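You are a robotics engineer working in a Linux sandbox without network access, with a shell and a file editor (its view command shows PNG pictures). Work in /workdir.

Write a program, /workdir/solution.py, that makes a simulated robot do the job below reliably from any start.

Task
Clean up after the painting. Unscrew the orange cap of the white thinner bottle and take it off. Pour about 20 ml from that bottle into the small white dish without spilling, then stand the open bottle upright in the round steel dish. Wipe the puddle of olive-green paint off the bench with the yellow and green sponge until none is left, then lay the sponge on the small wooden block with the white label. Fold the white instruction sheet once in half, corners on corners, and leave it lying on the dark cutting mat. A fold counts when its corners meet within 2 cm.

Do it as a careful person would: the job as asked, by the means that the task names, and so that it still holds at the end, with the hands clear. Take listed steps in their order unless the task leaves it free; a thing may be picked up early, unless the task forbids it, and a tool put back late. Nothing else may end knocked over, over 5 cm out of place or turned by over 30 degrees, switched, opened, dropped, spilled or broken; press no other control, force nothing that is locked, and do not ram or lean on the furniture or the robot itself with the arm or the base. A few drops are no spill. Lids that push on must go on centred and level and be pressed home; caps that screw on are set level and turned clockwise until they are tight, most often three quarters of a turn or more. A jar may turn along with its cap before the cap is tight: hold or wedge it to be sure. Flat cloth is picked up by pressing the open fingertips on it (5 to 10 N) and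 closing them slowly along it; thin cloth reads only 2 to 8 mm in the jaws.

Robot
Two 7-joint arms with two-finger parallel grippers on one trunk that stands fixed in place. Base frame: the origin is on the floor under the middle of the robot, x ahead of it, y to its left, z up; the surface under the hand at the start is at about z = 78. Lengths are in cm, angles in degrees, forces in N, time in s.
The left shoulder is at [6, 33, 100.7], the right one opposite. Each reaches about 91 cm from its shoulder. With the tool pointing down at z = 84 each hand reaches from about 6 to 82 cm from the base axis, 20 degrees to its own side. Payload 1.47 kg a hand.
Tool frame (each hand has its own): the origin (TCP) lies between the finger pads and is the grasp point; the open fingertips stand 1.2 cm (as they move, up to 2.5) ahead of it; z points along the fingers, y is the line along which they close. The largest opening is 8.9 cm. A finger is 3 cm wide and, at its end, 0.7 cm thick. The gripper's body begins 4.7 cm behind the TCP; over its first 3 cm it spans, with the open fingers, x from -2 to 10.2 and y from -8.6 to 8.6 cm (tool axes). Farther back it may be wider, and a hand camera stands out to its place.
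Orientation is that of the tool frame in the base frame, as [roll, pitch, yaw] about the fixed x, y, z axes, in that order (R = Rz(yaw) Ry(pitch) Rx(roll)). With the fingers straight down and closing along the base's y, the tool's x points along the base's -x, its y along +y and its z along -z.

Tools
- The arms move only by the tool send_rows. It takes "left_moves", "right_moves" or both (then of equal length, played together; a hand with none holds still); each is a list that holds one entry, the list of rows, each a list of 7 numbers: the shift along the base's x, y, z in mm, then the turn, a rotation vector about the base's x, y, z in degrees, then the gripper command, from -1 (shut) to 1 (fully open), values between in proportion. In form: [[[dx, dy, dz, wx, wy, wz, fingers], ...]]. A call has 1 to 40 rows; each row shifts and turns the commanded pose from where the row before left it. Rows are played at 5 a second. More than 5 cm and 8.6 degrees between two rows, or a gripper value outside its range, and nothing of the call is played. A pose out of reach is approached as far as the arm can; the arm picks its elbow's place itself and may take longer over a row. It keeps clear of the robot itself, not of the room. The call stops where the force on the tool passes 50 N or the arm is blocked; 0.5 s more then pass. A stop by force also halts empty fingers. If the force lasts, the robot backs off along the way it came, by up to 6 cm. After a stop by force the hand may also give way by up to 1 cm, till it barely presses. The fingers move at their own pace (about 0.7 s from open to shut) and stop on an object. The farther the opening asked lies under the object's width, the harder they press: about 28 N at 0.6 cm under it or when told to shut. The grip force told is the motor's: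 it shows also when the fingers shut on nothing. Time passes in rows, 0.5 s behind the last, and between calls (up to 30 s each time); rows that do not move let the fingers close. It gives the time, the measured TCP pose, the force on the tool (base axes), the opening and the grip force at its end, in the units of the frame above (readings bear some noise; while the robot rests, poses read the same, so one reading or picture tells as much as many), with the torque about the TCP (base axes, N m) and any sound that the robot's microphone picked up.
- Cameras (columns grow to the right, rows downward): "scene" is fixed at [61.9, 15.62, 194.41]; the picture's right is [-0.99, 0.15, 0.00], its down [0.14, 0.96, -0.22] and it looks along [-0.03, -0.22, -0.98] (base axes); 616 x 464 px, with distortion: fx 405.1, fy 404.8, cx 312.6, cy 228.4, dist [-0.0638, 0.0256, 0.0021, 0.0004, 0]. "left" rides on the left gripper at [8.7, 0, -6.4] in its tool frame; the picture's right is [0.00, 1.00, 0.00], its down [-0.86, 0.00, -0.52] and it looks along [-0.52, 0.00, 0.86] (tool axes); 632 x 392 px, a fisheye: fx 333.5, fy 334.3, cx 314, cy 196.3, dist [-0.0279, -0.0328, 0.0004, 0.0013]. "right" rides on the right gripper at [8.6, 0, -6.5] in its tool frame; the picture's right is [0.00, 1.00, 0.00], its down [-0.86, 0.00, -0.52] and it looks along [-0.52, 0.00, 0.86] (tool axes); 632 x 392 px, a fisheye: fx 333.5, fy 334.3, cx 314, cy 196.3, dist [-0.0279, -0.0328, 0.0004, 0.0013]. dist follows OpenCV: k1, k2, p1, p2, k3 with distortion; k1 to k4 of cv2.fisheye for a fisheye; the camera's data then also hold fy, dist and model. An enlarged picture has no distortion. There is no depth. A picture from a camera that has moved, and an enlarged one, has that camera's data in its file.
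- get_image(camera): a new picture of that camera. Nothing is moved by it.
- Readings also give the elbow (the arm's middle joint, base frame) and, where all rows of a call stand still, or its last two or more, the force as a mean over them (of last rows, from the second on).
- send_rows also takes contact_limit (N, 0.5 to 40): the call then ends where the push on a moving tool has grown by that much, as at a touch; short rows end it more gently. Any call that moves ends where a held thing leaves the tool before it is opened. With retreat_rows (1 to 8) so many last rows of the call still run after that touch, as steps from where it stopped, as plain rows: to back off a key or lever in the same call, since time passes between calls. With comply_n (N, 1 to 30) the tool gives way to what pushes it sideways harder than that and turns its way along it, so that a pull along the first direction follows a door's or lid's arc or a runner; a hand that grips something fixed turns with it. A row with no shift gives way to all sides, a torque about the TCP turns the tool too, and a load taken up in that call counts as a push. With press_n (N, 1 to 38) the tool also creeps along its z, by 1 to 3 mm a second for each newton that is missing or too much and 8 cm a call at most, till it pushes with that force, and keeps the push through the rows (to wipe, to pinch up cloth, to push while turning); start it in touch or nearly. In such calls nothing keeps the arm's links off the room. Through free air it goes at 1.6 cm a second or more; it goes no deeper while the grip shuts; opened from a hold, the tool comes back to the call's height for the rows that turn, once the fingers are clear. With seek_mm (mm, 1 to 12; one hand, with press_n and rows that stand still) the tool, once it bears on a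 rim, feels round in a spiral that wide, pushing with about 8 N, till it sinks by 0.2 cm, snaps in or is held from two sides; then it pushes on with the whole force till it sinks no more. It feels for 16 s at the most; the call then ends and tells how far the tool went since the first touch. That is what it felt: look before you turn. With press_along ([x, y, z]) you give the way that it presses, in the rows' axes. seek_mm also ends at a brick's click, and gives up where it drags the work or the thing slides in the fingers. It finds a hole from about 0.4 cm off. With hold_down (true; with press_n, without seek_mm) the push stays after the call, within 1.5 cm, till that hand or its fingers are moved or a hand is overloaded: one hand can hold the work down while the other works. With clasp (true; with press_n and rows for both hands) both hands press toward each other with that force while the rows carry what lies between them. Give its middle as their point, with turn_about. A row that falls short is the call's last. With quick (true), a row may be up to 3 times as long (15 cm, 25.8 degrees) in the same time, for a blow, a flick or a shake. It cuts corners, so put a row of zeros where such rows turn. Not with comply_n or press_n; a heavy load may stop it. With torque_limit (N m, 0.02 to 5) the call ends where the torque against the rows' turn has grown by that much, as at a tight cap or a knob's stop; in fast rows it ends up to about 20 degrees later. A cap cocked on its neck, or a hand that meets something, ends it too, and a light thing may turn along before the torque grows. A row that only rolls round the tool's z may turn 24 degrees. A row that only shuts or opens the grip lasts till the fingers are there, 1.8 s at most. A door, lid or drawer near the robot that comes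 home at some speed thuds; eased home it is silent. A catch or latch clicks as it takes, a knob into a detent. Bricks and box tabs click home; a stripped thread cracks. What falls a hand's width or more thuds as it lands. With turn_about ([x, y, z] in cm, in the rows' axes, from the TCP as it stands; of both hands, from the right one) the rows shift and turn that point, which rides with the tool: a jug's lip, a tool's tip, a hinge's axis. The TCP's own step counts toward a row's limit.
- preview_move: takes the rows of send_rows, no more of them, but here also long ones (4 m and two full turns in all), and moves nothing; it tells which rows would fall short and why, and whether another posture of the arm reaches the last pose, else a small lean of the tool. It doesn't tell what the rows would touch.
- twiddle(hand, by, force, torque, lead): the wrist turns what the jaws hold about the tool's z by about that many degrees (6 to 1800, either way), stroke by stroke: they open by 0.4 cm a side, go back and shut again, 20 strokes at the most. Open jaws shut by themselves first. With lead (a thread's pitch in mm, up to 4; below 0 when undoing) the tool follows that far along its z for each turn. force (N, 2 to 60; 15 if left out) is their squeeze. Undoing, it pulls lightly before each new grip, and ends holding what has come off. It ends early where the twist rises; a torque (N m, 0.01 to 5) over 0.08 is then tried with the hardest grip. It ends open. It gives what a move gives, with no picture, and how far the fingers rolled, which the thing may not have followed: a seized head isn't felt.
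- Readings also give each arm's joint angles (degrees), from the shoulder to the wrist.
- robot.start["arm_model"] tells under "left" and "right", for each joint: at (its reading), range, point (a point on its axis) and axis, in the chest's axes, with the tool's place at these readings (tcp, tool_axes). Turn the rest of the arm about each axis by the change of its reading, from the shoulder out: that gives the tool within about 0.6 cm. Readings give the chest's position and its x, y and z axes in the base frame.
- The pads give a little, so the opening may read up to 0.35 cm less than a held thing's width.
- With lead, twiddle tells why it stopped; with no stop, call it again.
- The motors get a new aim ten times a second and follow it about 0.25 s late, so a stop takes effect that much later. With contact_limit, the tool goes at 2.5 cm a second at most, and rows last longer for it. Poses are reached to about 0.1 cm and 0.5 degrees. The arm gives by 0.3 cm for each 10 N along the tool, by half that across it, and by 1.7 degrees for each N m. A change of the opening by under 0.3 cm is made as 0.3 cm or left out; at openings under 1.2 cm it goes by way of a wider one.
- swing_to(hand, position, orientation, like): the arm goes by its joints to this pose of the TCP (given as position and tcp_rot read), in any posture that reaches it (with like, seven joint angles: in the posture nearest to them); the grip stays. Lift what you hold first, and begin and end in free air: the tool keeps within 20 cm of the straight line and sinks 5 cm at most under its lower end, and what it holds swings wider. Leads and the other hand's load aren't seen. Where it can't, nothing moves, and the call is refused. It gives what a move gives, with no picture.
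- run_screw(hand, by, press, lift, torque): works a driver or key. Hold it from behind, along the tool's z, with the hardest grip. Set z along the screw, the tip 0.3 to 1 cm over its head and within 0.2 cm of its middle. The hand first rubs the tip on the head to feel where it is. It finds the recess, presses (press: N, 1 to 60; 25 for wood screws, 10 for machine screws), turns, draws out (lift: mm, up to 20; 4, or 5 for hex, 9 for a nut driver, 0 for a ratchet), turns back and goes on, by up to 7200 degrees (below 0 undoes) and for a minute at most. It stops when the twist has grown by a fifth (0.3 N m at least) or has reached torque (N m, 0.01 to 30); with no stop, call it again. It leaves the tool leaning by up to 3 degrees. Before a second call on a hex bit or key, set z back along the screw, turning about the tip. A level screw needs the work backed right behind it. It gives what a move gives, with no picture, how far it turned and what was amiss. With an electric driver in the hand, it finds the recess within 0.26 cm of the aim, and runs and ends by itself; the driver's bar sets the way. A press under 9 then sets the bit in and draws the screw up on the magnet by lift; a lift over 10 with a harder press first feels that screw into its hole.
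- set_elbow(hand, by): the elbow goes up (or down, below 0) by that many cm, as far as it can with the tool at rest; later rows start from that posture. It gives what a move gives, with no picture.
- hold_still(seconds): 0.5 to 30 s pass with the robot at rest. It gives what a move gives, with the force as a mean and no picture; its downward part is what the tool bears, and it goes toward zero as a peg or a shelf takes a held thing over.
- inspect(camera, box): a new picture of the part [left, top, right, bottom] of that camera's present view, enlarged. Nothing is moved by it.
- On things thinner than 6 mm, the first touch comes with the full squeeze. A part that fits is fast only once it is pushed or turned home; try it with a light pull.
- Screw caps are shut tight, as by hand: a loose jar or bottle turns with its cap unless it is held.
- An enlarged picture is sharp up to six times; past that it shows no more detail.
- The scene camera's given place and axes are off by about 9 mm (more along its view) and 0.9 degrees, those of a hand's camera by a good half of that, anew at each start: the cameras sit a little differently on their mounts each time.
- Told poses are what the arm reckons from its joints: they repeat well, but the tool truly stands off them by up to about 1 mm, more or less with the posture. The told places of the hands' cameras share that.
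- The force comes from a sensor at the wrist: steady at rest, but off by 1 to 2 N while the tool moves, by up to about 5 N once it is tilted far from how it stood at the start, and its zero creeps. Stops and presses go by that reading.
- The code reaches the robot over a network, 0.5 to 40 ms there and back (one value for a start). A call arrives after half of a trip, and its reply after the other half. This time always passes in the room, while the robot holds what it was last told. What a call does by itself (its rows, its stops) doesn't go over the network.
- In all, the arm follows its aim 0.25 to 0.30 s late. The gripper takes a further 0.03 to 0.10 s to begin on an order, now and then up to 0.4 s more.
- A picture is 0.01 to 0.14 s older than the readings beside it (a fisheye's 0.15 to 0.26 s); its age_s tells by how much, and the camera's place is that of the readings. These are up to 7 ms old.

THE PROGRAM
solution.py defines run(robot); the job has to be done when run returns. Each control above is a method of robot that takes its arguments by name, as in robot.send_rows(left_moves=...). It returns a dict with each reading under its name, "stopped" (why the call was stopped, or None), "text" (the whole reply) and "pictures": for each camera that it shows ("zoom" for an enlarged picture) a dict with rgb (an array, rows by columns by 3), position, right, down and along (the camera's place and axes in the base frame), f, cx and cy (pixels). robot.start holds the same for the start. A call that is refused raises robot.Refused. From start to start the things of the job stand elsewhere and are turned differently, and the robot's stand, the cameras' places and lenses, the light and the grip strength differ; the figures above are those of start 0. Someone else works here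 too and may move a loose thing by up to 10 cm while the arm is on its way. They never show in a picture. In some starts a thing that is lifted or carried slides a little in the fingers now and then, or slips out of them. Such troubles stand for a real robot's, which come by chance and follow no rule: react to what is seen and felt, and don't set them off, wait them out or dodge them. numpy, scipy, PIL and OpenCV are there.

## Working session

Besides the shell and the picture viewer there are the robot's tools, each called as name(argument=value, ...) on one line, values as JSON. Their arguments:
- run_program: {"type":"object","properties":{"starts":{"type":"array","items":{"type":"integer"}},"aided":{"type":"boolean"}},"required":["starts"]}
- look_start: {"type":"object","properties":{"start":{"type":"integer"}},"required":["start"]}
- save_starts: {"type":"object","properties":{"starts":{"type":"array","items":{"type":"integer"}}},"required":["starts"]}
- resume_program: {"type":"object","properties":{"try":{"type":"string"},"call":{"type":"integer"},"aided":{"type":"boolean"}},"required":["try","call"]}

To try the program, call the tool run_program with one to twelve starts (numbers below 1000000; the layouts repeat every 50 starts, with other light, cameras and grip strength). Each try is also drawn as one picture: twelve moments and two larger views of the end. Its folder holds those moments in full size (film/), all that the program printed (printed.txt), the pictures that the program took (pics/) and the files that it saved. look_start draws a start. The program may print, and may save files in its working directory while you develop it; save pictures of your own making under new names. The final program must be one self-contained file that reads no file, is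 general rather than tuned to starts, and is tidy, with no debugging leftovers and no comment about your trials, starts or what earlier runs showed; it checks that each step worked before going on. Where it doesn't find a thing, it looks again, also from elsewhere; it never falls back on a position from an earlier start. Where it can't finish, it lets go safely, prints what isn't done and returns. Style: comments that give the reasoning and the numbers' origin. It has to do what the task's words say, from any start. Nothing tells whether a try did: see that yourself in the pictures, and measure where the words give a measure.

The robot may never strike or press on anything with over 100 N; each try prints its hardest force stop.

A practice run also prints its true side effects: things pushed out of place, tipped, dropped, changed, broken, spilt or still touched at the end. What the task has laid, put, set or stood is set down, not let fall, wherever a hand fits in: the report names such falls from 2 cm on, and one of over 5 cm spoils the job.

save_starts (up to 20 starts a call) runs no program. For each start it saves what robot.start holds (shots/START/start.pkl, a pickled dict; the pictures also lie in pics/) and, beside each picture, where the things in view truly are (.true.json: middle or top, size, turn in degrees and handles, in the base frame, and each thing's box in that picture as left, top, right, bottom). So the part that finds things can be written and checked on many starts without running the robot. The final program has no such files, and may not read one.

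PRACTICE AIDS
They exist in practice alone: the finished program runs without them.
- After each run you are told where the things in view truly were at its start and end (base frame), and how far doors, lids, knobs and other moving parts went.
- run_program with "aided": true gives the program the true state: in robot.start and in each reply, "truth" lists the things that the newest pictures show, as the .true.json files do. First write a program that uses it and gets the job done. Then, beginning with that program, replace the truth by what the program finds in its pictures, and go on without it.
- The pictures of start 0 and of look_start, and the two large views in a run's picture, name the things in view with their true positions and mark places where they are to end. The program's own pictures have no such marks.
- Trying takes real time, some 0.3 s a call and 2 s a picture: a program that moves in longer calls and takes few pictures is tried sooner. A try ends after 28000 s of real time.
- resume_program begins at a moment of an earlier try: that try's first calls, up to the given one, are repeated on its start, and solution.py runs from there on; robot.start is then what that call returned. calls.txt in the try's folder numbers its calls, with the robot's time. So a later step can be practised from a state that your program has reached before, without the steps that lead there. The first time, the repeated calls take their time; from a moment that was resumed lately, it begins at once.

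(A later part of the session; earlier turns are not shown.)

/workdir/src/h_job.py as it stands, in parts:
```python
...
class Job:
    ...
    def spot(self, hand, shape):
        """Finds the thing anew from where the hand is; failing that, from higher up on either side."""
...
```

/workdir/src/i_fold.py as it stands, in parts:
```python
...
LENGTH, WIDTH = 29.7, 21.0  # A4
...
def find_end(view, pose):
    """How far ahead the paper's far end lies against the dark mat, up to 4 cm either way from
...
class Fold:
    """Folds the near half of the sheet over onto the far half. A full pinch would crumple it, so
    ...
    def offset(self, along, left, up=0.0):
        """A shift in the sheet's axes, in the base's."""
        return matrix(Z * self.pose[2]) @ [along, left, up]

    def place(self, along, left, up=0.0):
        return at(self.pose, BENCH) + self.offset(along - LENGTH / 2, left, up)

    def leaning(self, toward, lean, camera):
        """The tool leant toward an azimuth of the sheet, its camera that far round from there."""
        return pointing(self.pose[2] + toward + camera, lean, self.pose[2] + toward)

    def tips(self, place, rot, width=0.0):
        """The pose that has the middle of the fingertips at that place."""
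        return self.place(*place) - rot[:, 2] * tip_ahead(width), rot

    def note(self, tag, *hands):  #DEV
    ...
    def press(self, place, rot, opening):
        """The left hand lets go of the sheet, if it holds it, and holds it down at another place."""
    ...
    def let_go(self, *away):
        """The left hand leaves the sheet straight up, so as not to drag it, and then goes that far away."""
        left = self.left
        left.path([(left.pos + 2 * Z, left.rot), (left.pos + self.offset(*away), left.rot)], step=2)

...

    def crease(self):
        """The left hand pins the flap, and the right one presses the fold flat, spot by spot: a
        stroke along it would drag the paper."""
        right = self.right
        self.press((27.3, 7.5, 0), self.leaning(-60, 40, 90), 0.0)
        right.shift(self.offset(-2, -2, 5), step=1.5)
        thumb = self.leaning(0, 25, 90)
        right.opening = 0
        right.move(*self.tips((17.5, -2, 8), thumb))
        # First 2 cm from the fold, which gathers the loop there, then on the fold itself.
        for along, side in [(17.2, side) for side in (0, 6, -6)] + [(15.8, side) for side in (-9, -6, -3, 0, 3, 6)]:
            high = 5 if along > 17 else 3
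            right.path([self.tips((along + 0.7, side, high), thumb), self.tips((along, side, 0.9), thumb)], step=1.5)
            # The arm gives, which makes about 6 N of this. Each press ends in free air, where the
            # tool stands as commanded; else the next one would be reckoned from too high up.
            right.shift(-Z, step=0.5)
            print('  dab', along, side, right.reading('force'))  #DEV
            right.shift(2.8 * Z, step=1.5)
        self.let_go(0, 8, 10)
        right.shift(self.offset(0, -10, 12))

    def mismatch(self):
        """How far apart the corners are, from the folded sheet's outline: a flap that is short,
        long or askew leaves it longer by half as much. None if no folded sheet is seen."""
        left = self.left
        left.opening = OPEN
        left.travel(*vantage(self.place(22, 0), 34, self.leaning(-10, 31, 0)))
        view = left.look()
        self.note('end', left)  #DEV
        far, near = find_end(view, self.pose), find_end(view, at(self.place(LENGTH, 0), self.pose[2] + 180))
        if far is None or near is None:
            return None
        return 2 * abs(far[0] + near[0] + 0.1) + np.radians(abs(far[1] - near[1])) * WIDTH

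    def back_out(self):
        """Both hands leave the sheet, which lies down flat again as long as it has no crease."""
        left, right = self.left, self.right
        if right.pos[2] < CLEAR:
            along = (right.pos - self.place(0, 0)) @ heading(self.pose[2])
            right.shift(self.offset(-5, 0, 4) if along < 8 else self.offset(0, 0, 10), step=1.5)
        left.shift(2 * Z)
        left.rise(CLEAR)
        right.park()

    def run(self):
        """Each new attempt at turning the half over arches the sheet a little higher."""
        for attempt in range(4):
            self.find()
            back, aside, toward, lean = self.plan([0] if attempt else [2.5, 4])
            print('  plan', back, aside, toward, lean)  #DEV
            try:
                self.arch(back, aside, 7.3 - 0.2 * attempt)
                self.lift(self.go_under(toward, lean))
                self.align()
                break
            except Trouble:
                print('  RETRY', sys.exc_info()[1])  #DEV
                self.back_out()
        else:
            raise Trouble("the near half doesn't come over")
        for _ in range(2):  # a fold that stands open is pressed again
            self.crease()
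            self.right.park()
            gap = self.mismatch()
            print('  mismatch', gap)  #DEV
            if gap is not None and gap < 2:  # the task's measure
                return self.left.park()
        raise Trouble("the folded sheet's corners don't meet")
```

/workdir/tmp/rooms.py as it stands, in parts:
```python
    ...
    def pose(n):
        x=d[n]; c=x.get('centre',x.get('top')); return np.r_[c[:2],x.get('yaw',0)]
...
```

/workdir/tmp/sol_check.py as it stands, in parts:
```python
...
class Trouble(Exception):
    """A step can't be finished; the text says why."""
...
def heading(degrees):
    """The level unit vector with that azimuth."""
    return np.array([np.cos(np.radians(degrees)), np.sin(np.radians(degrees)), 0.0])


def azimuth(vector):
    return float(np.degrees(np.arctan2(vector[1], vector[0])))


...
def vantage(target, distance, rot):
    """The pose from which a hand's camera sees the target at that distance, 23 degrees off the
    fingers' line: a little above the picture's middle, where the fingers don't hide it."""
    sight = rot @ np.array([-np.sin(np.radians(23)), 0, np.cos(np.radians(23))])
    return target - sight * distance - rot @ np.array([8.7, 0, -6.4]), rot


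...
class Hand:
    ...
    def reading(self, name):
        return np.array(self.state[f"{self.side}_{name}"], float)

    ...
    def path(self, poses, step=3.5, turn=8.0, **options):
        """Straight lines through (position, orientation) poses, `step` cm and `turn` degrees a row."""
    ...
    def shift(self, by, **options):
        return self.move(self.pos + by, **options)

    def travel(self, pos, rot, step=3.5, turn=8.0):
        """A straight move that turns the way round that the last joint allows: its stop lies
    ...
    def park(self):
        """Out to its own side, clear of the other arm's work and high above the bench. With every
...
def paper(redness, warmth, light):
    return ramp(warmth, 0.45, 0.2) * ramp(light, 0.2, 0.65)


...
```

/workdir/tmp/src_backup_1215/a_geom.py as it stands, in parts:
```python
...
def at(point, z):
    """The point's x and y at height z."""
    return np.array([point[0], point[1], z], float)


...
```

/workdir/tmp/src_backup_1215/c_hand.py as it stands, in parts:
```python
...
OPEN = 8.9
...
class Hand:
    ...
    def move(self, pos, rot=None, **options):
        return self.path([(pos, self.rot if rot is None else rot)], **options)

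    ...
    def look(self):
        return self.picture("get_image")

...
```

```bash
cd /workdir && sed -n 330,640p src/h_job.py
```

```text
        neck = right.pos + (self.mouth[0] + circle(0.4, 0) - 0.3 * X) @ right.rot.T
        print('  orange', view.sample(orange(*view.tints), neck[None]).mean())  #DEV
        if view.sample(orange(*view.tints), neck[None]).mean() < 0.3:
            return True
        left.move(on_neck, step=1)
        return False

    def put_cap_aside(self):
        """Lays the cap far enough to the left to keep the two arms apart."""
        def cost(points):
            return np.linalg.norm(points[..., :2] - [40, 45], axis=-1) + np.where(points[..., 1] > 22, 0, np.inf)

        left = self.left
        # The fingertips meet the bench with the TCP at 80.5 cm.
        if left.carrying or self.take(left, LOOSE_CAP, 80.8, 5.5, 0, CAP_WIDTH, lambda pose: ANY_SIDE):
            self.put_on_bench(left, LOOSE_CAP, 80.5, 4.5, 8, range(-45, 46, 15), cost)

    def free_left_hand(self):
        """Puts the cap away. One that slips out is left where it falls till the open bottle stands."""
        with suppress(Trouble):
            if self.left.carrying:
                return self.put_cap_aside()
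        self.cap_fell = not self.left.loaded
        self.clear(self.left)

    def see_mouth(self, view=None):
        """Notes how the open bottle sits in the right hand, where it can slide. False if the mouth isn't seen."""
        right = self.right
        pos, rot = right.pos + right.rot @ self.mouth[0], right.rot @ self.mouth[1]
        found = find_mouth(view or right.zoom(pos, 3), pos, rot)
        if found is None:
            return False
        shift, turn = found[0] - pos, turn_of(found[1] @ rot.T)
        # The fit scatters by half a degree, which is a whole step in pouring, so small changes are damped.
        share = 1.0 if np.linalg.norm(shift) > 0.3 or np.linalg.norm(turn) > 2 else 0.3
        self.mouth = right.rot.T @ (pos + share * shift - right.pos), right.rot.T @ matrix(share * turn) @ rot
        return True

    def follow_mouth(self, view=None):
        """As see_mouth, with a second picture if need be."""
        if not self.see_mouth(view) and not self.see_mouth():
            raise Trouble("the bottle's open mouth isn't in sight")

    def holding(self, mouth, way, tilt):
        """The right hand's pose that has the bottle's mouth there, tilted that far toward an azimuth."""
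        tipped = np.degrees(np.arctan2(-self.mouth[1][2, 0], self.mouth[1][0, 0]))
        rot = pointing(way, 90 - tilt - tipped)
        return mouth - rot @ self.mouth[0], rot

    def pouring(self, tilt, lift=0.0, aside=0.0):
        """The pose that pours into the dish at that tilt."""
        dish = at(self.room.poses[DISH], 0)
        way = self.sideways(dish)
        sin, cos = np.sin(np.radians(tilt)), np.cos(np.radians(tilt))
        # The stream leaves the lip a little forward, so the lip stays 0.4 cm short of the middle.
        lip = dish - 0.4 * heading(way) + aside * heading(way + 90)
        under = self.room.highest(lip - np.outer(range(4, 13), heading(way)), 3, [DISH])
        # It is 3.75 cm over the rim, or higher where the bottle's bottom has to clear the block or the like.
        lip[2] = max(84.0, max(under, 79.8) + 1 + BOTTLE_HEIGHT * cos + 1.2 * sin) + lift
        return self.holding(lip + MOUTH * (Z * sin - heading(way) * cos), way, tilt), way

    def go_to_dish(self):
        """Brings the bottle, still too upright to run, over the dish as it stands now."""
        right = self.right
        for _ in range(4):
            before = self.room.poses[DISH]
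            for aside, lift in (9, 4), (-9, 4), (12, 14), (-12, 14):  # beside it, or the bottle would hide it
                right.travel(*self.pouring(45, lift, aside)[0], step=2.5, turn=5)
                if self.room.refind(DISH, [right.look()]):
                    break
            else:
                raise Trouble("the white dish is no longer where it was")
            if apart(before, self.room.poses[DISH]) < 3:
                break
        right.travel(*self.pouring(45, lift=2)[0], step=2.5, turn=5)

    def pour(self):
        """Pours, tilts back, reads the level once it has settled, and tops up if need be."""
        right = self.right
        self.follow_mouth()
        right.travel(MEETING, pointing(APPROACH, 45), turn=5)
        self.go_to_dish()
        tilt, ml = 66.0, 0.0  # by its shape, the bottle would have to be three quarters full to run here
        try:
            empty = self.tilt_to(tilt)
            for _ in range(4):
                # Half of a step's 3 ml comes before the level is read, and 3 ml more till the stream ends.
                tilt = self.let_run(tilt, empty, max(DOSE - 4.5, ml + 1))
                ml = poured(self.tilt_to(tilt - 9, wait=3), empty)
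                print('  settled', ml)  #DEV
                if ml > DOSE - 3.2:  # the least that can be topped up is about twice what is then missing
                    break
        finally:
            if right.carrying:
                right.path([self.pouring(t)[0] for t in (tilt - 10, 60, 45)] + [self.pouring(45, lift=6)[0]],
                           step=2, turn=4)
        if abs(ml - DOSE) > DOSE / 4:
            raise Trouble(f"the dish holds {ml:.0f} ml")

    def let_run(self, tilt, empty, enough):
        """Tilts on till the dish holds enough ml, and returns the last tilt."""
        running = False
        while tilt < 110:
            ml = poured(self.tilt_to(tilt), empty)
            print('  tilt', round(tilt, 1), round(ml, 1), 0.0, self.right.state["time_s"])  #DEV
            if ml > enough:
                break
            # A degree gives about 4 ml. The tilt keeps growing: once the stream stalls, it starts with a gulp.
            running = running or ml > 0
            tilt += 0.5 if running else 1 if tilt > 77 else 3
        return tilt

    def tilt_to(self, tilt, wait=0.0):
        """Tilts the bottle over the dish, lets it run, and gives the tint of the dish's wall."""
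        right = self.right
        for _ in range(3):
            pose, way = self.pouring(tilt)
            right.move(*pose, step=1.5, turn=2)
            right.arrive(*pose)
            time.sleep(wait)
            view = right.zoom(at(self.room.poses[DISH], DISH.top), 4.8)
            self.log.append((tilt, way, view.picture, right.mount, right.tone, self.room.poses[DISH], self.mouth, right.pos, right.rot, right.state['time_s']))  #DEV
            self.follow_mouth(view)
            rim = find_rim(view, self.room.poses[DISH])
            if rim is not None and apart(rim, self.room.poses[DISH]) < 0.5:
                self.room.poses[DISH] = at(rim, 0)
                return wall_tint(view, rim, way)
            print('  RIM', rim)  #DEV
            right.path([self.pouring(60)[0], self.pouring(45, lift=2)[0]], step=2, turn=6)
            self.go_to_dish()
        raise Trouble("the white dish isn't seen under the bottle")

    def hand_over(self):
        """The right hand rights the open bottle, and the left one takes it by its neck."""
        left, right = self.left, self.right
        mouth = MEETING + 6.1 * Z
        right.travel(MEETING, pointing(APPROACH, 45), step=2.5, turn=5)
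        right.travel(*self.holding(mouth, APPROACH, 0), turn=5)
        left.opening = 4.5
        for _ in range(3):
            self.follow_mouth()
            right.move(*self.holding(mouth, APPROACH, 0), step=1)
            left.travel(mouth + 6 * Z, pointing(APPROACH))
            left.move(mouth + Z, step=1.5)  # the fingertips then cover the neck's 1.5 cm
            if left.hold(0, NECK_WIDTH):
                break
            left.release(4.5)
            left.shift(6 * Z, step=1.5)
        else:
            raise Trouble("the left hand doesn't get hold of the neck")
        right.release(OPEN)
        right.shift(-7 * heading(APPROACH), step=2)
        right.travel(WAITING, pointing(APPROACH))

    def stand_bottle(self):
        """Held from the side, the bottle can't be lowered into the dish, so it goes there hanging by its neck."""
        left = self.left
        self.hand_over()
        z = 79.4 + BOTTLE_HEIGHT + 1  # the dish's floor is raised by 1.4 cm
        for _ in range(4):
            pose = self.room.poses[STEEL]
            camera = left.outward(pose) - 30
            # The hanging bottle hides what is under it, so the dish is first brought under the camera.
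            left.travel(np.maximum(at(pose, z + 5) - 8 * heading(camera), NEAREST), pointing(camera), step=2.5, turn=6)
            seen = self.spot(left, STEEL)
            if apart(seen, pose) > 2:
                continue
            left.move(at(seen, z + 5), step=2)
            if self.set_down(left, seen, z, 1.8, 5):  # on the rim it would bear 2.75 cm higher
                break
        else:
            raise Trouble("the bottle can't be stood in the steel dish")
        self.room.poses[BOTTLE] = at(seen, 0)
        mouth = at(seen, z - 1)
        if find_mouth(left.zoom(mouth, 3.5), mouth, pointing(camera, 90)) is None:
            raise Trouble("the bottle doesn't stand upright in the steel dish")
        left.park()

    # ---- the paint

    def take_sponge(self):
        """Ends with the sponge in the right hand; the left one fetches it if need be."""
        def take(hand):
            # The fingertips stay 1 cm over the bench, so that only the sponge bears on it in wiping.
            return self.take(hand, SPONGE, 81.3, OPEN, 4.4, SPONGE_WIDTH, lambda pose: [pose[2], pose[2] + 180])

        left, right = self.left, self.right
        for _ in range(3):
            if take(right):
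                del self.room.poses[SPONGE]
                right.shift(Z * 5.5, step=1.5)
                return
            right.park()
            if not take(left):
                break
            self.put_on_bench(left, SPONGE, SPONGE_BEARS, OPEN, 6.5, ANY_SIDE, self.between_hands(SPONGE))
        raise Trouble("the sponge is out of reach")

    def paint_left(self, middle):
        """The places where the left camera sees paint, on a grid round the puddle's middle."""
        left = self.left
        left.travel(*vantage(middle, 40, pointing(left.outward(middle), 23)))  # from straight above, past the bottle
        view = left.zoom(middle, 15)
        left.park()
        plan = Plan(view, middle, 13, BENCH, 0.0625)
        redness, warmth, _ = (plan.draw(tint) for tint in view.tints)
        bench = plan.seen.copy()
        sight = plan.points - view.position
        for shape in self.room.poses:  # a thing hides the bench behind it as well
            for z in np.linspace(BENCH, self.room.taken[shape][3], 7):
                bench &= self.room.gaps(shape, view.position + sight * ((z - view.position[2]) / sight[..., 2:])) > 0.6
        sheet = self.room.poses[SHEET]
        bench &= (plan.points - at(sheet, 0)) @ heading(wrap(sheet[2], 180)) < -14  # short of the dark mat under it
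        self.log.append(('paint', plan.rgb, redness, warmth, bench))  #DEV
        # A fifth of the paint's full step in redness also finds thin smears; glare is told by its low warmth.
        paint = bench & (redness < np.median(redness[bench]) - 0.075) & (warmth > 0.3)
        paint = ndimage.binary_opening(paint, np.ones((2, 2)))
        return plan.points[::4, ::4], paint.reshape(len(paint) // 4, 4, -1, 4).mean((1, 3))

    def wiping_room(self, grid, camera):
        """Where the sponge's middle may go, with the hand turned that way."""
        points = grid[::2, ::2, None]
        outline = oblong(9.4, 6.6, 0, 0.5)[::3] @ matrix(Z * camera).T
        outline = np.vstack([outline, (outline + np.roll(outline, 1, 0)) / 2])
        hand = hand_points(Z * 3.5, pointing(camera), 4.6)
        room = np.minimum(self.room.clearance(points + outline) - 0.5, self.room.clearance(points + hand) - 1.2)
        room = np.minimum(room, self.room.gaps(SHEET, points + outline).min(-1) - 1.0)
        return cv2.resize(room, grid.shape[1::-1]) > 0

    def wipe(self):
        """Wipes and looks in turn, till the left camera sees no more paint."""
        right, room = self.right, self.room
        self.place_of(SHEET)  # the sponge has to keep off it
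        views = self.look_around()  # what stands round the puddle may have been moved by now
        for shape in DISH, SPONGE, BLOCK:
            room.refind(shape, views)
        if room.puddle is None:
            room.find_puddle(views)
        if room.puddle is None:
            raise Trouble("no puddle was found")
        middle = room.puddle.mean(0)
        self.take_sponge()
        aside = at(middle - 22 * Y, 87.5)
        self.carry(right, aside, right.rot, 4.0, SPONGE)
        for round_ in range(12):
            grid, paint = self.paint_left(middle)
            print('  paint', round_, round(paint.sum() / 16, 3), right.state['time_s'])  #DEV
            if round_ == 0:
                # The paint may have drawn together; the faint film that it leaves is wiped as well.
                paint = np.maximum(paint, np.linalg.norm(grid[:, :, None] - room.puddle, axis=-1).min(-1) < 0.4)
            if paint.sum() / 16 < 0.035:  # square cm; the camera's grain gives half of that
                return
            rooms = {camera: self.wiping_room(grid, camera) for camera in range(-90, 181, 30)}
            camera, allowed, stops = plan_wipe(paint, rooms, (-1) ** round_)
            print('  plan', camera, [grid[stop][:2] for stop in stops])  #DEV
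            if not stops:
                break
            rot = pointing(camera)
            right.travel(aside, rot)
            for stop in stops:
                self.rub(grid[stop], grid[allowed], rot, 2.5 if round_ == 0 else 1.5)
            right.travel(aside, rot, step=2.5)
        raise Trouble(f"about {paint.sum() / 16:.2f} square cm of paint are left")

    def rub(self, spot, allowed, rot, radius):
        """Lands the sponge on the paint, which soaks up the bulk, and then wipes in slow rounds:
        a straight or fast stroke would only push beads of paint ahead of it."""
        right = self.right
        right.path([(at(spot, 87.0), rot), (at(spot, 82.6), rot)], step=2.5)
        if not right.touch(2.5, limit=2):
            raise Trouble("the sponge doesn't meet the bench")
        wanted = [spot + heading(angle) * radius * min(angle / 270, 1, (720 - angle) / 90)
                  for angle in range(45, 721, 45)]
        way = [allowed[np.argmin(np.linalg.norm(allowed - point, axis=1))] for point in wanted]
        right.path([(at(point, right.pos[2]), rot) for point in way], step=0.7, press_n=4)
        right.move(at(right.pos, 87.0), step=1.5)

    def lay_sponge(self):
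        """Lays the sponge along the block's middle, and checks that it is seen up there."""
        right = self.right
        self.left.park()
        if not right.carrying:
            self.take_sponge()
        z = SPONGE_BEARS + BLOCK.top - BENCH
        for _ in range(4):
            pose = self.place_of(BLOCK)
            label = at(pose, 0) - 5 * heading(pose[2])
            rot = self.roomiest(right, at(pose, z), [pose[2], pose[2] + 180], OPEN, [BLOCK])
            # The sponge hides what is under it, so the label is first brought under the camera.
            right.rise(88)
            right.travel(np.maximum(at(label - 4 * rot[:, 0], 96), NEAREST), rot, step=2.5, turn=6)
            seen = self.spot(right, BLOCK)
            if apart(seen, pose) > 2 or abs(wrap(seen[2] - pose[2])) > 15:
                continue
            right.move(at(seen, z + 5), step=2)
            if self.set_down(right, seen, z, 2.2, OPEN):
                break
        else:
            raise Trouble("the sponge can't be laid on the block")
        view = right.look()
        lying = SPONGE.raised(BLOCK.top - BENCH).matches([view], seen, 4)
        print('  lying', lying[:1], seen)  #DEV
        if not lying or lying[0][1] < SPONGE.least or apart(lying[0][0], seen) > 2.5:
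            raise Trouble("the sponge doesn't lie on the block")
        self.room.poses[SPONGE], self.room.taken[SPONGE] = lying[0][0], (*ROOM_TAKEN[SPONGE][:3], 83.0)
        right.park()
```

```bash
cd /workdir && sed -i 's/by its shape, the bottle would have to be three quarters full to run here/by its shape, the bottle would have to be nearly full to run here/' src/h_job.py && ls; cat exp_smooth.py 2>/dev/null || cat tmp/exp_smooth.py; cat tmp/dev_solution.py; tail -30 runs/054_start11023/log.txt; tail -25 runs/054_start11023/calls.txt | cut -c1-200
```

```text
__pycache__
build.py
data.py
dev.py
devmain.py
exp_drop.py
exp_fold14.py
exp_smooth.py
expa.py
expb.py
inject.py
lib.py
montage.py
pics
runs
shots
solution.py
src
start0
tmp
truth.py
v.sh
import sys; sys.path.insert(0,'/workdir')
from dev import *
from i_fold import *
def run(robot):
    st=robot.start
    st.setdefault('pictures',{})
    for s in ('left','right'): st['pictures'].update(robot.get_image(camera=s)['pictures'])
    j=Job(robot); f=Fold(j); L,R=j.left,j.right
    L.opening=OPEN; R.opening=0
    def corners(tag):
        r=robot.get_image(camera='scene' if tag=='start' else 'right'); t=[t for t in r['truth'] if t['name']=='instruction sheet']
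        if not t: print(tag,'none'); return
        c=np.array(t[0]['own_corners']); print(tag,(c[:2]-c[:1:-1]).round(1).tolist(), t[0]['top_z'],[p[2] for p in t[0]['corners']]); return c
    c=corners('start'); turn=azimuth(c[3]-c[2])-90; far=(c[2]+c[3])/2
    f.pose=at(far-LENGTH/2*heading(turn),turn)
    thumb=f.leaning(0,25,90)
    import io,contextlib
    R.travel(*f.tips((20,0,12),thumb))
    for spots in [[(15.3,s) for s in (-9,-6,-3)],[(15.3,s) for s in (0,3,6,9)],[(17,s) for s in (-3,0,3)],[(19,s) for s in (-3,0,3)],[(21,s) for s in (-3,0,3)],[(23,s) for s in (-3,0,3)],[(25,s) for s in (-3,0,3)],[(27,s) for s in (-3,0,3)],[(a,-6) for a in (18,20,22,24,26)],[(a,6) for a in (18,20,22,24,26)]]:
        with contextlib.redirect_stdout(io.StringIO()):
            for a,s in spots: f.dab(thumb,a,s,3.5)
        corners(spots[0])
import sys; sys.path.insert(0,'/workdir')
import devmain
def run(robot): devmain.whole(robot)
  end 0.36 0.2 0.9
  sides 0.39 10.65 -10.25
  end 0.36 0.1 -0.09
  printed 0.21524525
  end 0.36 -0.0 0.24
  printed 0.23150682
  end 0.39 0.05 -0.75
  printed 0.009328604
  end 0.4 1.35 -0.75
  printed 0.008073807
  STOP right 3 (right hand): the force on the tool changed by as much as was asked; the commanded pose now l
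  STOP left 8 (left hand): the force on the tool changed by as much as was asked; the commanded pose now li
  press [-0.7  0.5  4.7] [ 31.51  28.41 115.4 ]
  dab 17.2 0 [-2.3 -1.3  7.1]
  dab 17.2 6 [-0.9 -1.9  6.8]
  dab 17.2 -6 [-2.5 -2.2  9.3]
  dab 15.8 -9 [-0.8 -0.3  8.6]
  dab 15.8 -6 [-0.1 -1.7  7.2]
  dab 15.8 -3 [-1.6 -1.7  7.7]
  dab 15.8 0 [-0.6 -1.5  6.7]
  dab 15.8 3 [-2.3 -2.2  8.4]
  dab 15.8 6 [-0.7 -1.2  6.9]
  swing right [-135.   54.  135.  122.  -35.  100.    7.] [-15. -30. -12. 126.  -6.  84. -25.]
  end 0.36 -0.25 -0.09
  end 0.43 0.1 -0.09
  mismatch 0.10000000000006287
  swing left [ 23. -40. -37. 125. -23.  90.  -6.] [-15. -30. -12. 126.  -6.  84. -25.]
DONE folding the sheet 623.0
DONE clearing the hands 624.5
The job is done.
294 583.3 s send_rows
295 584.3 s send_rows
296 585.6 s send_rows
297 586.8 s send_rows
298 587.8 s send_rows
299 589.5 s send_rows
300 590.6 s send_rows
301 591.6 s send_rows
302 593.1 s send_rows
303 594.3 s send_rows
304 595.4 s send_rows
305 597.0 s send_rows
306 598.1 s send_rows
307 599.1 s send_rows
308 601.3 s send_rows
309 603.0 s send_rows
310 603.9 s send_rows
311 607.8 s send_rows
312 611.6 s swing_to
313 614.9 s send_rows
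314 615.4 s get_image
315 620.7 s send_rows
316 623.0 s swing_to
317 623.8 s send_rows
318 624.5 s send_rows
```

```bash
cd /workdir && cat > exp_smooth.py <<'EOF'
import sys; sys.path.insert(0,'/workdir')
from dev import *
from i_fold import *
def run(robot):
    st=robot.start
    st.setdefault('pictures',{})
    for s in ('left','right'): st['pictures'].update(robot.get_image(camera=s)['pictures'])
    j=Job(robot); f=Fold(j); L,R=j.left,j.right
    L.opening=OPEN; R.opening=0
    def corners(tag):
        r=robot.get_image(camera='scene' if tag in ('start','end') else 'right'); t=[t for t in r['truth'] if t['name']=='instruction sheet']
        if not t: print(tag,'none'); return
        c=np.array(t[0]['own_corners']); print(tag,(c[:2]-c[:1:-1]).round(1).tolist(), t[0]['top_z'],[p[2] for p in t[0]['corners']]); return c
    c=corners('start'); turn=azimuth(c[3]-c[2])-90; far=(c[2]+c[3])/2
    f.pose=at(far-LENGTH/2*heading(turn),turn)
    def dab(thumb,along,side,high=3):
        R.path([f.tips((along + 0.7, side, high), thumb), f.tips((along, side, 0.9), thumb)], step=1.5)
        R.shift(-Z, step=0.5); fo=R.reading('force')
        R.shift(2.8 * Z, step=1.5); return fo
    thumb=f.leaning(10,42,90)
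    R.travel(*f.tips((24,0,14),thumb))
    for s in (0,-2.5,2.5):
        print(dab(thumb,LENGTH-0.8,s,4)); corners(('edge',s))
    for s in (0,-2.5,2.5):
        print(dab(thumb,LENGTH-0.1,s,4)); corners(('edge2',s))
    R.shift(f.offset(-5,-10,12)); R.park()
    corners('end')
EOF
cp exp_smooth.py solution.py; cat dev.py | head -20
```

```text
import sys,time
sys.path.insert(0,'/workdir/src')
from c_hand import *
np.set_printoptions(precision=2,suppress=True,linewidth=170)
def hands(robot):
    st=dict(robot.start); L,R=Hand(robot,st,'left'),Hand(robot,st,'right')
    for h in (L,R): h.opening=0 if h.reading('gripper_force')>10 else h.width
    return st,L,R
def tr(st,name):
    for t in st.get('truth',[]):
        if t['name']==name: return t
def show(h,tag=''):
    print(tag,h.side,'t',h.state['time_s'],'p',h.pos,'F',h.reading('force'),'w',h.width,'q',h.reading('joint angles').round())
def ortho(view,c,half,z=78,res=0.05):
    g=np.arange(-half,half,res); P=np.stack(np.broadcast_arrays(c[0]+g[:,None],c[1]+g[None,:],z),-1)
    return view.colours(P)
def save(name,rgb): cv2.imwrite(name,np.ascontiguousarray(rgb[:,:,::-1]))
```

resume_program(try="054_start11023", call=318, aided=true)

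```text
start 11023: the program ran to its end; ended at 667 s after 33 calls; force stops 0; side effects: none; picture: runs/055_start11023/film.png
truly, at the start (base frame, cm): thinner bottle middle [47.0, -38.7, 83.8], turned 4.0 degrees; white mixing dish middle [42.1, -4.1, 79.1], turned 78.0 degrees; dish top [48.2, 22.0, 79.4], turned 114.0 degrees; sponge middle [27.4, 36.1, 79.6]; wooden display base middle [29.0, -30.9, 78.9], turned 9.0 degrees; instruction sheet middle [65.7, 2.5, 78.3], its own corners [[50.2, 11.8, 78.0], [51.7, -8.9, 78.0], [81.1, -6.8, 78.3], [79.6, 13.9, 78.4]], 100% lying open; cutting mat top [75.3, 3.8, 78.3], turned -90.0 degrees; thinner cap middle [47.0, -38.7, 89.2], turned 4.0 degrees; timer dial middle [57.5, -33.5, 82.8], turned to 0.0 degrees (shut 0.0, open 355.0); steel parts dish middle [48.2, 22.0, 80.1], turned 114.0 degrees; kitchen timer middle [57.5, -33.5, 79.7], turned -90.0 degrees; black computer mouse middle [63.0, -21.9, 80.1], turned -87.0 degrees; left mouse button middle [65.3, -20.0, 81.0], turned to -0.0 degrees (shut 0.0, open 2.0); right mouse button middle [65.6, -23.5, 81.0], turned to -0.0 degrees (shut 0.0, open 2.0); scroll wheel middle [66.2, -21.8, 80.2], turned to 0.0 degrees (shut 0.0, open 360.0); curved black tubing middle [65.0, 18.8, 78.4]
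truly, at the end (base frame, cm): thinner bottle middle [47.8, 22.0, 85.2], turned -85.0 degrees; white mixing dish middle [42.1, -4.1, 79.1], turned 78.0 degrees; dish top [48.2, 22.0, 79.4], turned 114.0 degrees; sponge middle [29.1, -31.1, 81.3]; wooden display base middle [29.0, -30.9, 78.9], turned 9.0 degrees; instruction sheet middle [73.3, 0.6, 78.5], its own corners [[80.0, 11.1, 78.4], [80.8, -9.6, 78.8], [81.2, -9.3, 78.3], [79.9, 11.4, 78.4]], 52% lying open; cutting mat top [75.3, 3.8, 78.3], turned -90.0 degrees; thinner cap middle [40.1, 45.1, 78.7], turned -56.0 degrees; timer dial middle [57.5, -33.5, 82.8], turned to 0.0 degrees (shut 0.0, open 355.0); wooden stirrer middle [55.7, 60.5, 78.1], turned -88.0 degrees; tweezer leg middle [53.7, -65.9, 78.4], turned to -0.0 degrees (shut 0.0, open 6.0); steel tweezers middle [54.3, -66.7, 78.4], turned -90.0 degrees; pencil middle [60.0, -57.5, 78.4], turned -2.0 degrees; yellow paint brush middle [59.2, 59.0, 78.2], turned -96.0 degrees; kitchen timer middle [57.5, -33.5, 79.7], turned -90.0 degrees; lamp head middle [74.0, 46.8, 117.3], turned to 0.0 degrees (shut -25.0, open 45.0)
truly, parts that move: timer dial turns from 0 (shut) to 355 (open) degrees: 0 at the start, 0 to 0 on the way, 0 at the end; left mouse button turns from 0 (shut) to 2 (open) degrees: -0 at the start, -0 to -0 on the way, -0 at the end; right mouse button turns from 0 (shut) to 2 (open) degrees: -0 at the start, -0 to -0 on the way, -0 at the end; scroll wheel turns from 0 (shut) to 360 (open) degrees: 0 at the start, 0 to 0 on the way, 0 at the end; lamp head turns from -25 (shut) to 45 (open) degrees: 0 at the start, 0 to 0 on the way, 0 at the end; tweezer leg turns from 0 (shut) to 6 (open) degrees: -0 at the start, -0 to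 -0 on the way, -0 at the end; nipper handle turns from 0 (shut) to 18 (open) degrees: -0 at the start, -0 to -0 on the way, -0 at the end
start [[0.1, -0.2, 0.1], [-0.5, -0.2, 1.2]] 79.5 [78.3, 78.4, 79.1, 79.1]
[-1.9 -1.8  6.8]
('edge', 0) [[0.1, -0.3, 0.1], [-0.4, -0.2, 1.1]] 79.5 [78.3, 78.4, 79.2, 79.2]
[-1.9 -1.6  6.9]
('edge', -2.5) [[0.1, -0.3, 0.1], [-0.4, -0.3, 1.0]] 79.5 [78.3, 78.4, 79.2, 79.2]
[-0.8 -1.6  6.6]
('edge', 2.5) [[0.1, -0.3, 0.1], [-0.4, -0.2, 1.1]] 79.5 [78.3, 78.4, 79.2, 79.2]
[-1.5 -1.7  6.9]
('edge2', 0) [[0.1, -0.3, 0.0], [-0.4, -0.3, 0.5]] 79.6 [78.3, 78.4, 79.3, 79.1]
[-0.5 -1.3  6.3]
('edge2', -2.5) [[0.1, -0.3, 0.0], [-0.3, -0.3, 0.5]] 79.6 [78.3, 78.4, 79.3, 79.1]
[-0.4 -1.1  5.6]
('edge2', 2.5) [[0.1, -0.3, 0.0], [-0.4, -0.3, 0.5]] 79.5 [78.3, 78.4, 79.3, 79.2]
  swing right [-27. -29.  -3. 126.  -2.  84. -30.] [-15. -30. -12. 126.  -6.  84. -25.]
end [[0.1, -0.3, 0.0], [-0.4, -0.3, 0.5]] 79.5 [78.3, 78.4, 79.3, 79.2]
```

```bash
cd /workdir && cp -r src tmp/src_before_flatten && python - <<'EOF'
import re
p='/workdir/src/i_fold.py'
s=open(p).read()
old=s[s.index('    def crease(self):'):s.index('    def back_out(self):')]
new='''    def dab(self, thumb, along, side, high=3):
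        """The shut right fingers come down from that height and press on one spot."""
        right = self.right
        right.path([self.tips((along + 0.7, side, high), thumb), self.tips((along, side, 0.9), thumb)], step=1.5)
        # The arm gives, which makes about 6 N of this. Each press ends in free air, where the
        # tool stands as commanded; else the next one would be reckoned from too high up.
        right.shift(-Z, step=0.5)
        print('  dab', along, side, right.reading('force'))  #DEV
        right.shift(2.8 * Z, step=1.5)

    def crease(self):
        """The left hand pins the flap, and the right one presses the fold flat, spot by spot: a
        stroke along it would drag the paper."""
        right = self.right
        self.press((27.3, 7.5, 0), self.leaning(-60, 40, 90), 0.0)
        right.shift(self.offset(-2, -2, 5), step=1.5)
        thumb = self.leaning(0, 25, 90)
        right.opening = 0
        right.move(*self.tips((17.5, -2, 8), thumb))
        for side in 0, 6, -6:  # 2 cm from the fold, which gathers the loop there
            self.dab(thumb, 17.2, side, 5)
        for side in -9, -6, -3, 0, 3, 6:
            self.dab(thumb, 15.8, side)
        self.let_go(0, 8, 10)
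        right.shift(self.offset(0, -10, 12))

    def outline(self):
        """The far end and the fold, as find_end gives them, seen from above. Both hands are then parked."""
        left = self.left
        self.right.park()
        left.opening = OPEN
        left.travel(*vantage(self.place(22, 0), 34, self.leaning(-10, 31, 0)))
        view = left.look()
        self.note('end', left)  #DEV
        left.park()
        return find_end(view, self.pose), find_end(view, at(self.place(LENGTH, 0), self.pose[2] + 180))

    def flatten_edge(self, ahead):
        """Presses the middle of the flap's edge, which lies that far ahead. Where the right hand
        went under it, it may be kinked, and that would lift a corner."""
        right = self.right
        thumb = self.leaning(10, 42, 90)  # leant this far, the arm reaches the sheet's far end
        right.opening = 0
        right.travel(*self.tips((24, 0, 14), thumb))
        for side in -2.5, 0, 2.5:
            self.dab(thumb, LENGTH + ahead - 0.1, side)
        right.shift(self.offset(-5, -10, 12))

    def corners_meet(self):
        """Judged from the folded sheet's outline: a flap that is short, long or askew leaves it
        longer by half as much. The task allows 2 cm."""
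        far, near = self.outline()
        if far and near: print('  mismatch', 2 * abs(far[0] + near[0] + 0.1) + np.radians(abs(far[1] - near[1])) * WIDTH)  #DEV
        return far and near and 2 * abs(far[0] + near[0] + 0.1) + np.radians(abs(far[1] - near[1])) * WIDTH < 2

'''
s=s.replace(old,new)
old=s[s.index('        for _ in range(2):  # a fold that stands open'):]
new='''        for _ in range(2):  # a fold that stands open is pressed again
            self.crease()
            far, _ = self.outline()
            if far:
                self.flatten_edge(far[0])
            if self.corners_meet():
                return
        raise Trouble("the folded sheet's corners don't meet")
'''
s=s.replace(old,new)
open(p,'w').write(s)
EOF
cat src/c_hand.py; cat devmain.py
```

```text
import sys  #DEV
from a_geom import *
from b_view import *


# --------------------------------------------------------------------- hands

OPEN = 8.9
AT_REST = [-15, -30, -12, 126, -6, 84, -25]  # a parked arm's joints, with the elbow over the line to the wrist
NEAREST = [20.0, -np.inf, -np.inf]  # the bench begins here, and closer in the arms can't fold enough
CLEAR = 98.0  # at this height the fingers pass 4 cm over the bottle, the tallest thing on the bench


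class Hand:
    """One arm with its gripper and camera. Both hands share `state`, the newest readings."""

    def __init__(self, robot, state, side):
        self.robot, self.state, self.side = robot, state, side
        self.sign = 1 if side == "left" else -1
        self.shoulder = np.array([6.0, 33.0 * self.sign, 100.7])
        self.opening = OPEN
        self.carrying = False
        self.held_width = 0.0
        self.mount, self.tone = np.zeros(6), WOOD
        self.first_sight = View(state["pictures"][side]), self.pos, self.rot

    def call(self, name, **arguments):
        reply = getattr(self.robot, name)(**arguments)
        self.state.update(reply)
        self.state.setdefault('trace', []).append((name, self.side, self.state['time_s'], self.pos, self.rot, self.reading('joint angles'), self.reading('elbow'), (self.width, float(self.reading('gripper_force'))), self.reading('force'), reply.get('stopped'), sys._getframe(1).f_code.co_name))  #DEV
        if self.carrying and ("left the" in (reply.get("stopped") or "") or not self.presses(self.held_width, 0.9)):
            self.carrying = False
            print('  SLIP', self.side, reply["stopped"], self.pos, self.state["time_s"], self.width, self.reading("gripper_force"))  #DEV
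            raise Slipped(f"it slipped out of the {self.side} hand")
        return reply

    def reading(self, name):
        return np.array(self.state[f"{self.side}_{name}"], float)

    @property
    def pos(self):
        return self.reading("position")

    @property
    def rot(self):
        return Rotation.from_euler("xyz", self.reading("tcp_rot"), degrees=True).as_matrix()

    @property
    def width(self):
        return float(self.reading("gripper_width"))

    @property
    def loaded(self):
        """Whether the jaws press on anything at all, be it at another width than they took it."""
        return self.width > 1 and self.reading("gripper_force") >= 1.5

    def outward(self, point):
        """The azimuth from the shoulder to the point."""
        return azimuth(np.asarray(point) - self.shoulder)

    def reaches(self, point):
        """Pointing down, the tool gets 71 cm from its shoulder, and the robot keeps it 14 cm from the
        other one, with the camera standing out by 10 cm; the rest is margin."""
        return apart(point, self.shoulder) <= 67 and apart(point, self.shoulder * [1, -1, 1]) >= 25

    def moves(self, rows):
        """Rows of six numbers as send_rows takes them, with the jaws' command added."""
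        jaw = float(np.clip(2 * self.opening / OPEN - 1, -1, 1))
        return {f"{self.side}_moves": [[[*map(float, row), jaw] for row in rows]]}

    def send(self, rows, **options):
        """Plays rows of six numbers; returns why they were stopped, or None."""
        for first in range(0, len(rows), 40):
            stopped = self.call("send_rows", **self.moves(rows[first:first + 40]), **options)["stopped"]
            if stopped:
                print('  STOP', self.side, stopped[15:110])  #DEV
                return stopped
        return None

    def path(self, poses, step=3.5, turn=8.0, **options):
        """Straight lines through (position, orientation) poses, `step` cm and `turn` degrees a row."""
        pos, rot, rows = self.pos, self.rot, []
        for next_pos, next_rot in poses:
            shift, swing = next_pos - pos, turn_of(next_rot @ rot.T)
            count = int(max(np.linalg.norm(shift) / step, np.linalg.norm(swing) / turn)) + 1
            rows += [[*(10 * shift / count), *(swing / count)]] * count
            pos, rot = next_pos, next_rot
        return self.send(rows, **options)

    def move(self, pos, rot=None, **options):
        return self.path([(pos, self.rot if rot is None else rot)], **options)

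    def shift(self, by, **options):
        return self.move(self.pos + by, **options)

    def travel(self, pos, rot, step=3.5, turn=8.0):
        """A straight move that turns the way round that the last joint allows: its stop lies
        where the camera faces the arm's own shoulder, so the camera never passes that side."""
        start = self.pos
        (tilt0, camera0), (tilt1, camera1) = tilt_and_camera(self.rot), tilt_and_camera(rot)
        by_joint = self.outward(start) + self.sign * self.reading("joint angles")[6]
        camera0 = by_joint + wrap(camera0 - by_joint)
        camera1 = self.outward(pos) + wrap(camera1 - self.outward(pos))
        count = int(max(np.linalg.norm(pos - start) / step,
                        np.hypot(camera1 - camera0, np.linalg.norm(tilt1 - tilt0)) / turn) * 1.03) + 1
        poses = [(start + (pos - start) * part,
                  matrix(tilt0 + (tilt1 - tilt0) * part) @ pointing(camera0 + (camera1 - camera0) * part))
                 for part in np.linspace(0, 1, count + 1)[1:]]
        self.path(poses, step=step, turn=turn)
        self.arrive(pos, rot)

    def arrive(self, pos, rot):
        """Checks that a pose in free air was reached, and makes up a shortfall once."""
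        for last in (False, True):
            if np.linalg.norm(self.pos - pos) < 0.5 and np.linalg.norm(turn_of(rot @ self.rot.T)) < 2:
                return
            print('  SHORT', self.side, self.pos - pos, turn_of(rot @ self.rot.T), self.reading("joint angles"))  #DEV
            if last:
                raise Trouble(f"the {self.side} hand can't get to {np.round(pos)}")
            self.move(pos, rot, step=2.0)

    def rise(self, z, **options):
        if self.pos[2] < z - 0.5:
            self.move(at(self.pos, z), **options)

    def grip(self, opening, rows=1, **options):
        """Drives the jaws to that opening and returns the one they came to."""
        self.opening = opening
        self.send([np.zeros(6)] * rows, **options)
        return self.width

    def presses(self, width, slack):
        """Whether the jaws press on something of about that width. The force drops for a moment
        when a thing only slides in them, so a low reading counts only if it stays low."""
        for _ in range(2):
            if abs(self.width - width) < slack and self.reading("gripper_force") < 1.5:
                print('  DIP', self.side, self.width, self.reading("gripper_force"), self.state["time_s"])  #DEV
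                self.state.update(self.robot.hold_still(seconds=0.5))
        return abs(self.width - width) < slack and self.reading("gripper_force") >= 1.5

    def hold(self, opening, width):
        """Closes on a thing of that width; true if the jaws then have it."""
        self.held_width = self.grip(opening)
        self.carrying = self.presses(width, 0.5)
        print('  hold', self.side, self.width, self.reading("gripper_force"))  #DEV
        return self.carrying

    def release(self, opening):
        self.carrying = False
        self.grip(opening)

    def touch(self, depth, limit=3.0):
        """Sinks by up to `depth`; true if it met something."""
        return "force" in (self.shift(-Z * depth, step=0.4, contact_limit=limit) or "")

    def picture(self, name, **arguments):
        # A picture is up to 0.26 s old: without a pause it shows the arm still settling.
        time.sleep(0.4)
        pictures = self.call(name, camera=self.side, **arguments)["pictures"]
        return View(pictures.get("zoom") or pictures[self.side], self.mount, self.tone)

    def look(self):
        return self.picture("get_image")

    def zoom(self, point, radius):
        """An enlarged picture of what lies within `radius` cm of a point."""
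        first, first_pos, first_rot = self.first_sight
        point = first_pos + first_rot @ self.rot.T @ (point - self.pos)
        height, width = first.rgb.shape[:2]
        half = min(np.arctan(radius / np.linalg.norm(point - first.position)) * first.f, height / 2)
        u, v = np.clip(first.project(point), half, [width - half, height - half])
        return self.picture("inspect", box=[int(u - half), int(v - half), int(u + half), int(v + half)])

    def park(self):
        """Out to its own side, clear of the other arm's work and high above the bench. With every
        move the posture drifts, toward a low elbow or a joint's stop, so it is also set back here."""
        self.rise(CLEAR)
        home = np.array([34.0, 50.0 * self.sign, 108.0])
        if self.reading("joint angles")[5] > 0:
            self.travel(home, pointing(0))
        else:  # the wrist has gone over to its other side, from where no straight move gets there
            print('  UNFLIP', self.side, self.reading("joint angles"))  #DEV
            self.rise(home[2])
        if np.abs(self.reading("joint angles") - AT_REST).max() > 10:
            q0 = self.reading("joint angles")  #DEV
            with suppress(self.robot.Refused):
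                self.call("swing_to", hand=self.side, position=home.tolist(), orientation=[180, 0, 0], like=AT_REST)
            print('  swing', self.side, q0.round(), self.reading("joint angles").round())  #DEV


def shift_both(left, right, by):
    """Both hands go the same way together, half a cm a row."""
    count = min(int(np.linalg.norm(by) / 0.5) + 1, 40)
    rows = [np.r_[10 * by / count, 0, 0, 0]] * count
    left.call("send_rows", **left.moves(rows), **right.moves(rows))
import sys,os,re,pickle,traceback,contextlib
sys.path.insert(0,'/workdir')
from dev import *
from i_fold import *
def run(robot,plan):
    start=int(re.search(r'start(\d+)',os.getcwd()).group(1)); t0=time.time(); j=Job(robot); last=''
    with open('log.txt','w',buffering=1) as f, contextlib.redirect_stdout(f):
        try:
            for name in ['survey']+plan.get(start,plan.get(None)).split():
                if name=='fold': Fold(j).run()
                elif name=='fold2':
                    import i_fold; i_fold.ARC=((6,0,3.8),(8.5,0,5.7),(11.3,0,7.3),(14,0,8)); Fold(j).run()
                elif name=='expb':
                    import expb; x=expb.F(j); x.start=start; x.run()
                else: getattr(j,name)()
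                last=f"{name} sim {j.left.state['time_s']} real {round(time.time()-t0)}"; print(last)
        except Exception as e:
            traceback.print_exc(file=f); last+=' FAILED '+repr(e)
    pickle.dump(j.log,open('log.pkl','wb')); pickle.dump(j.left.state['trace'],open('trace.pkl','wb')); print(last)
def whole(robot):
    import j_run, inject
    inject.install(int(re.search(r'start(\d+)',os.getcwd()).group(1)))
    t0=time.time()
    with open('log.txt','w',buffering=1) as f, contextlib.redirect_stdout(f):
        try: j_run.run(robot)
        except Exception as e: traceback.print_exc(file=f); print('CRASH',repr(e))
    j=j_run.run.job; pickle.dump(j.log,open('log.pkl','wb')); pickle.dump(j.left.state['trace'],open('trace.pkl','wb'))
    print(open('log.txt').read().splitlines()[-1],'real',round(time.time()-t0))
```

```bash
cd /workdir && python - <<'EOF'
p='/workdir/src/i_fold.py'
s=open(p).read()
old=s[s.index("        if far and near: print("):s.index('    def back_out(self):')]
new='''        if far is None or near is None:
            return False
        gap = 2 * abs(far[0] + near[0] + 0.1) + np.radians(abs(far[1] - near[1])) * WIDTH
        print('  mismatch', gap)  #DEV
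        return gap < 2

'''
s=s.replace(old,new)
s=s.replace("            if far:\n                self.flatten_edge","            if far is not None:\n                self.flatten_edge")
open(p,'w').write(s)
EOF
python build.py tmp/sol_check.py && python -c "
import importlib.util as u
s=u.spec_from_file_location('m','tmp/sol_check.py'); m=u.module_from_spec(s); s.loader.exec_module(m); print('ok')"; awk 'length>120' tmp/sol_check.py; cp tmp/dev_solution.py solution.py
```

```text
ok
```

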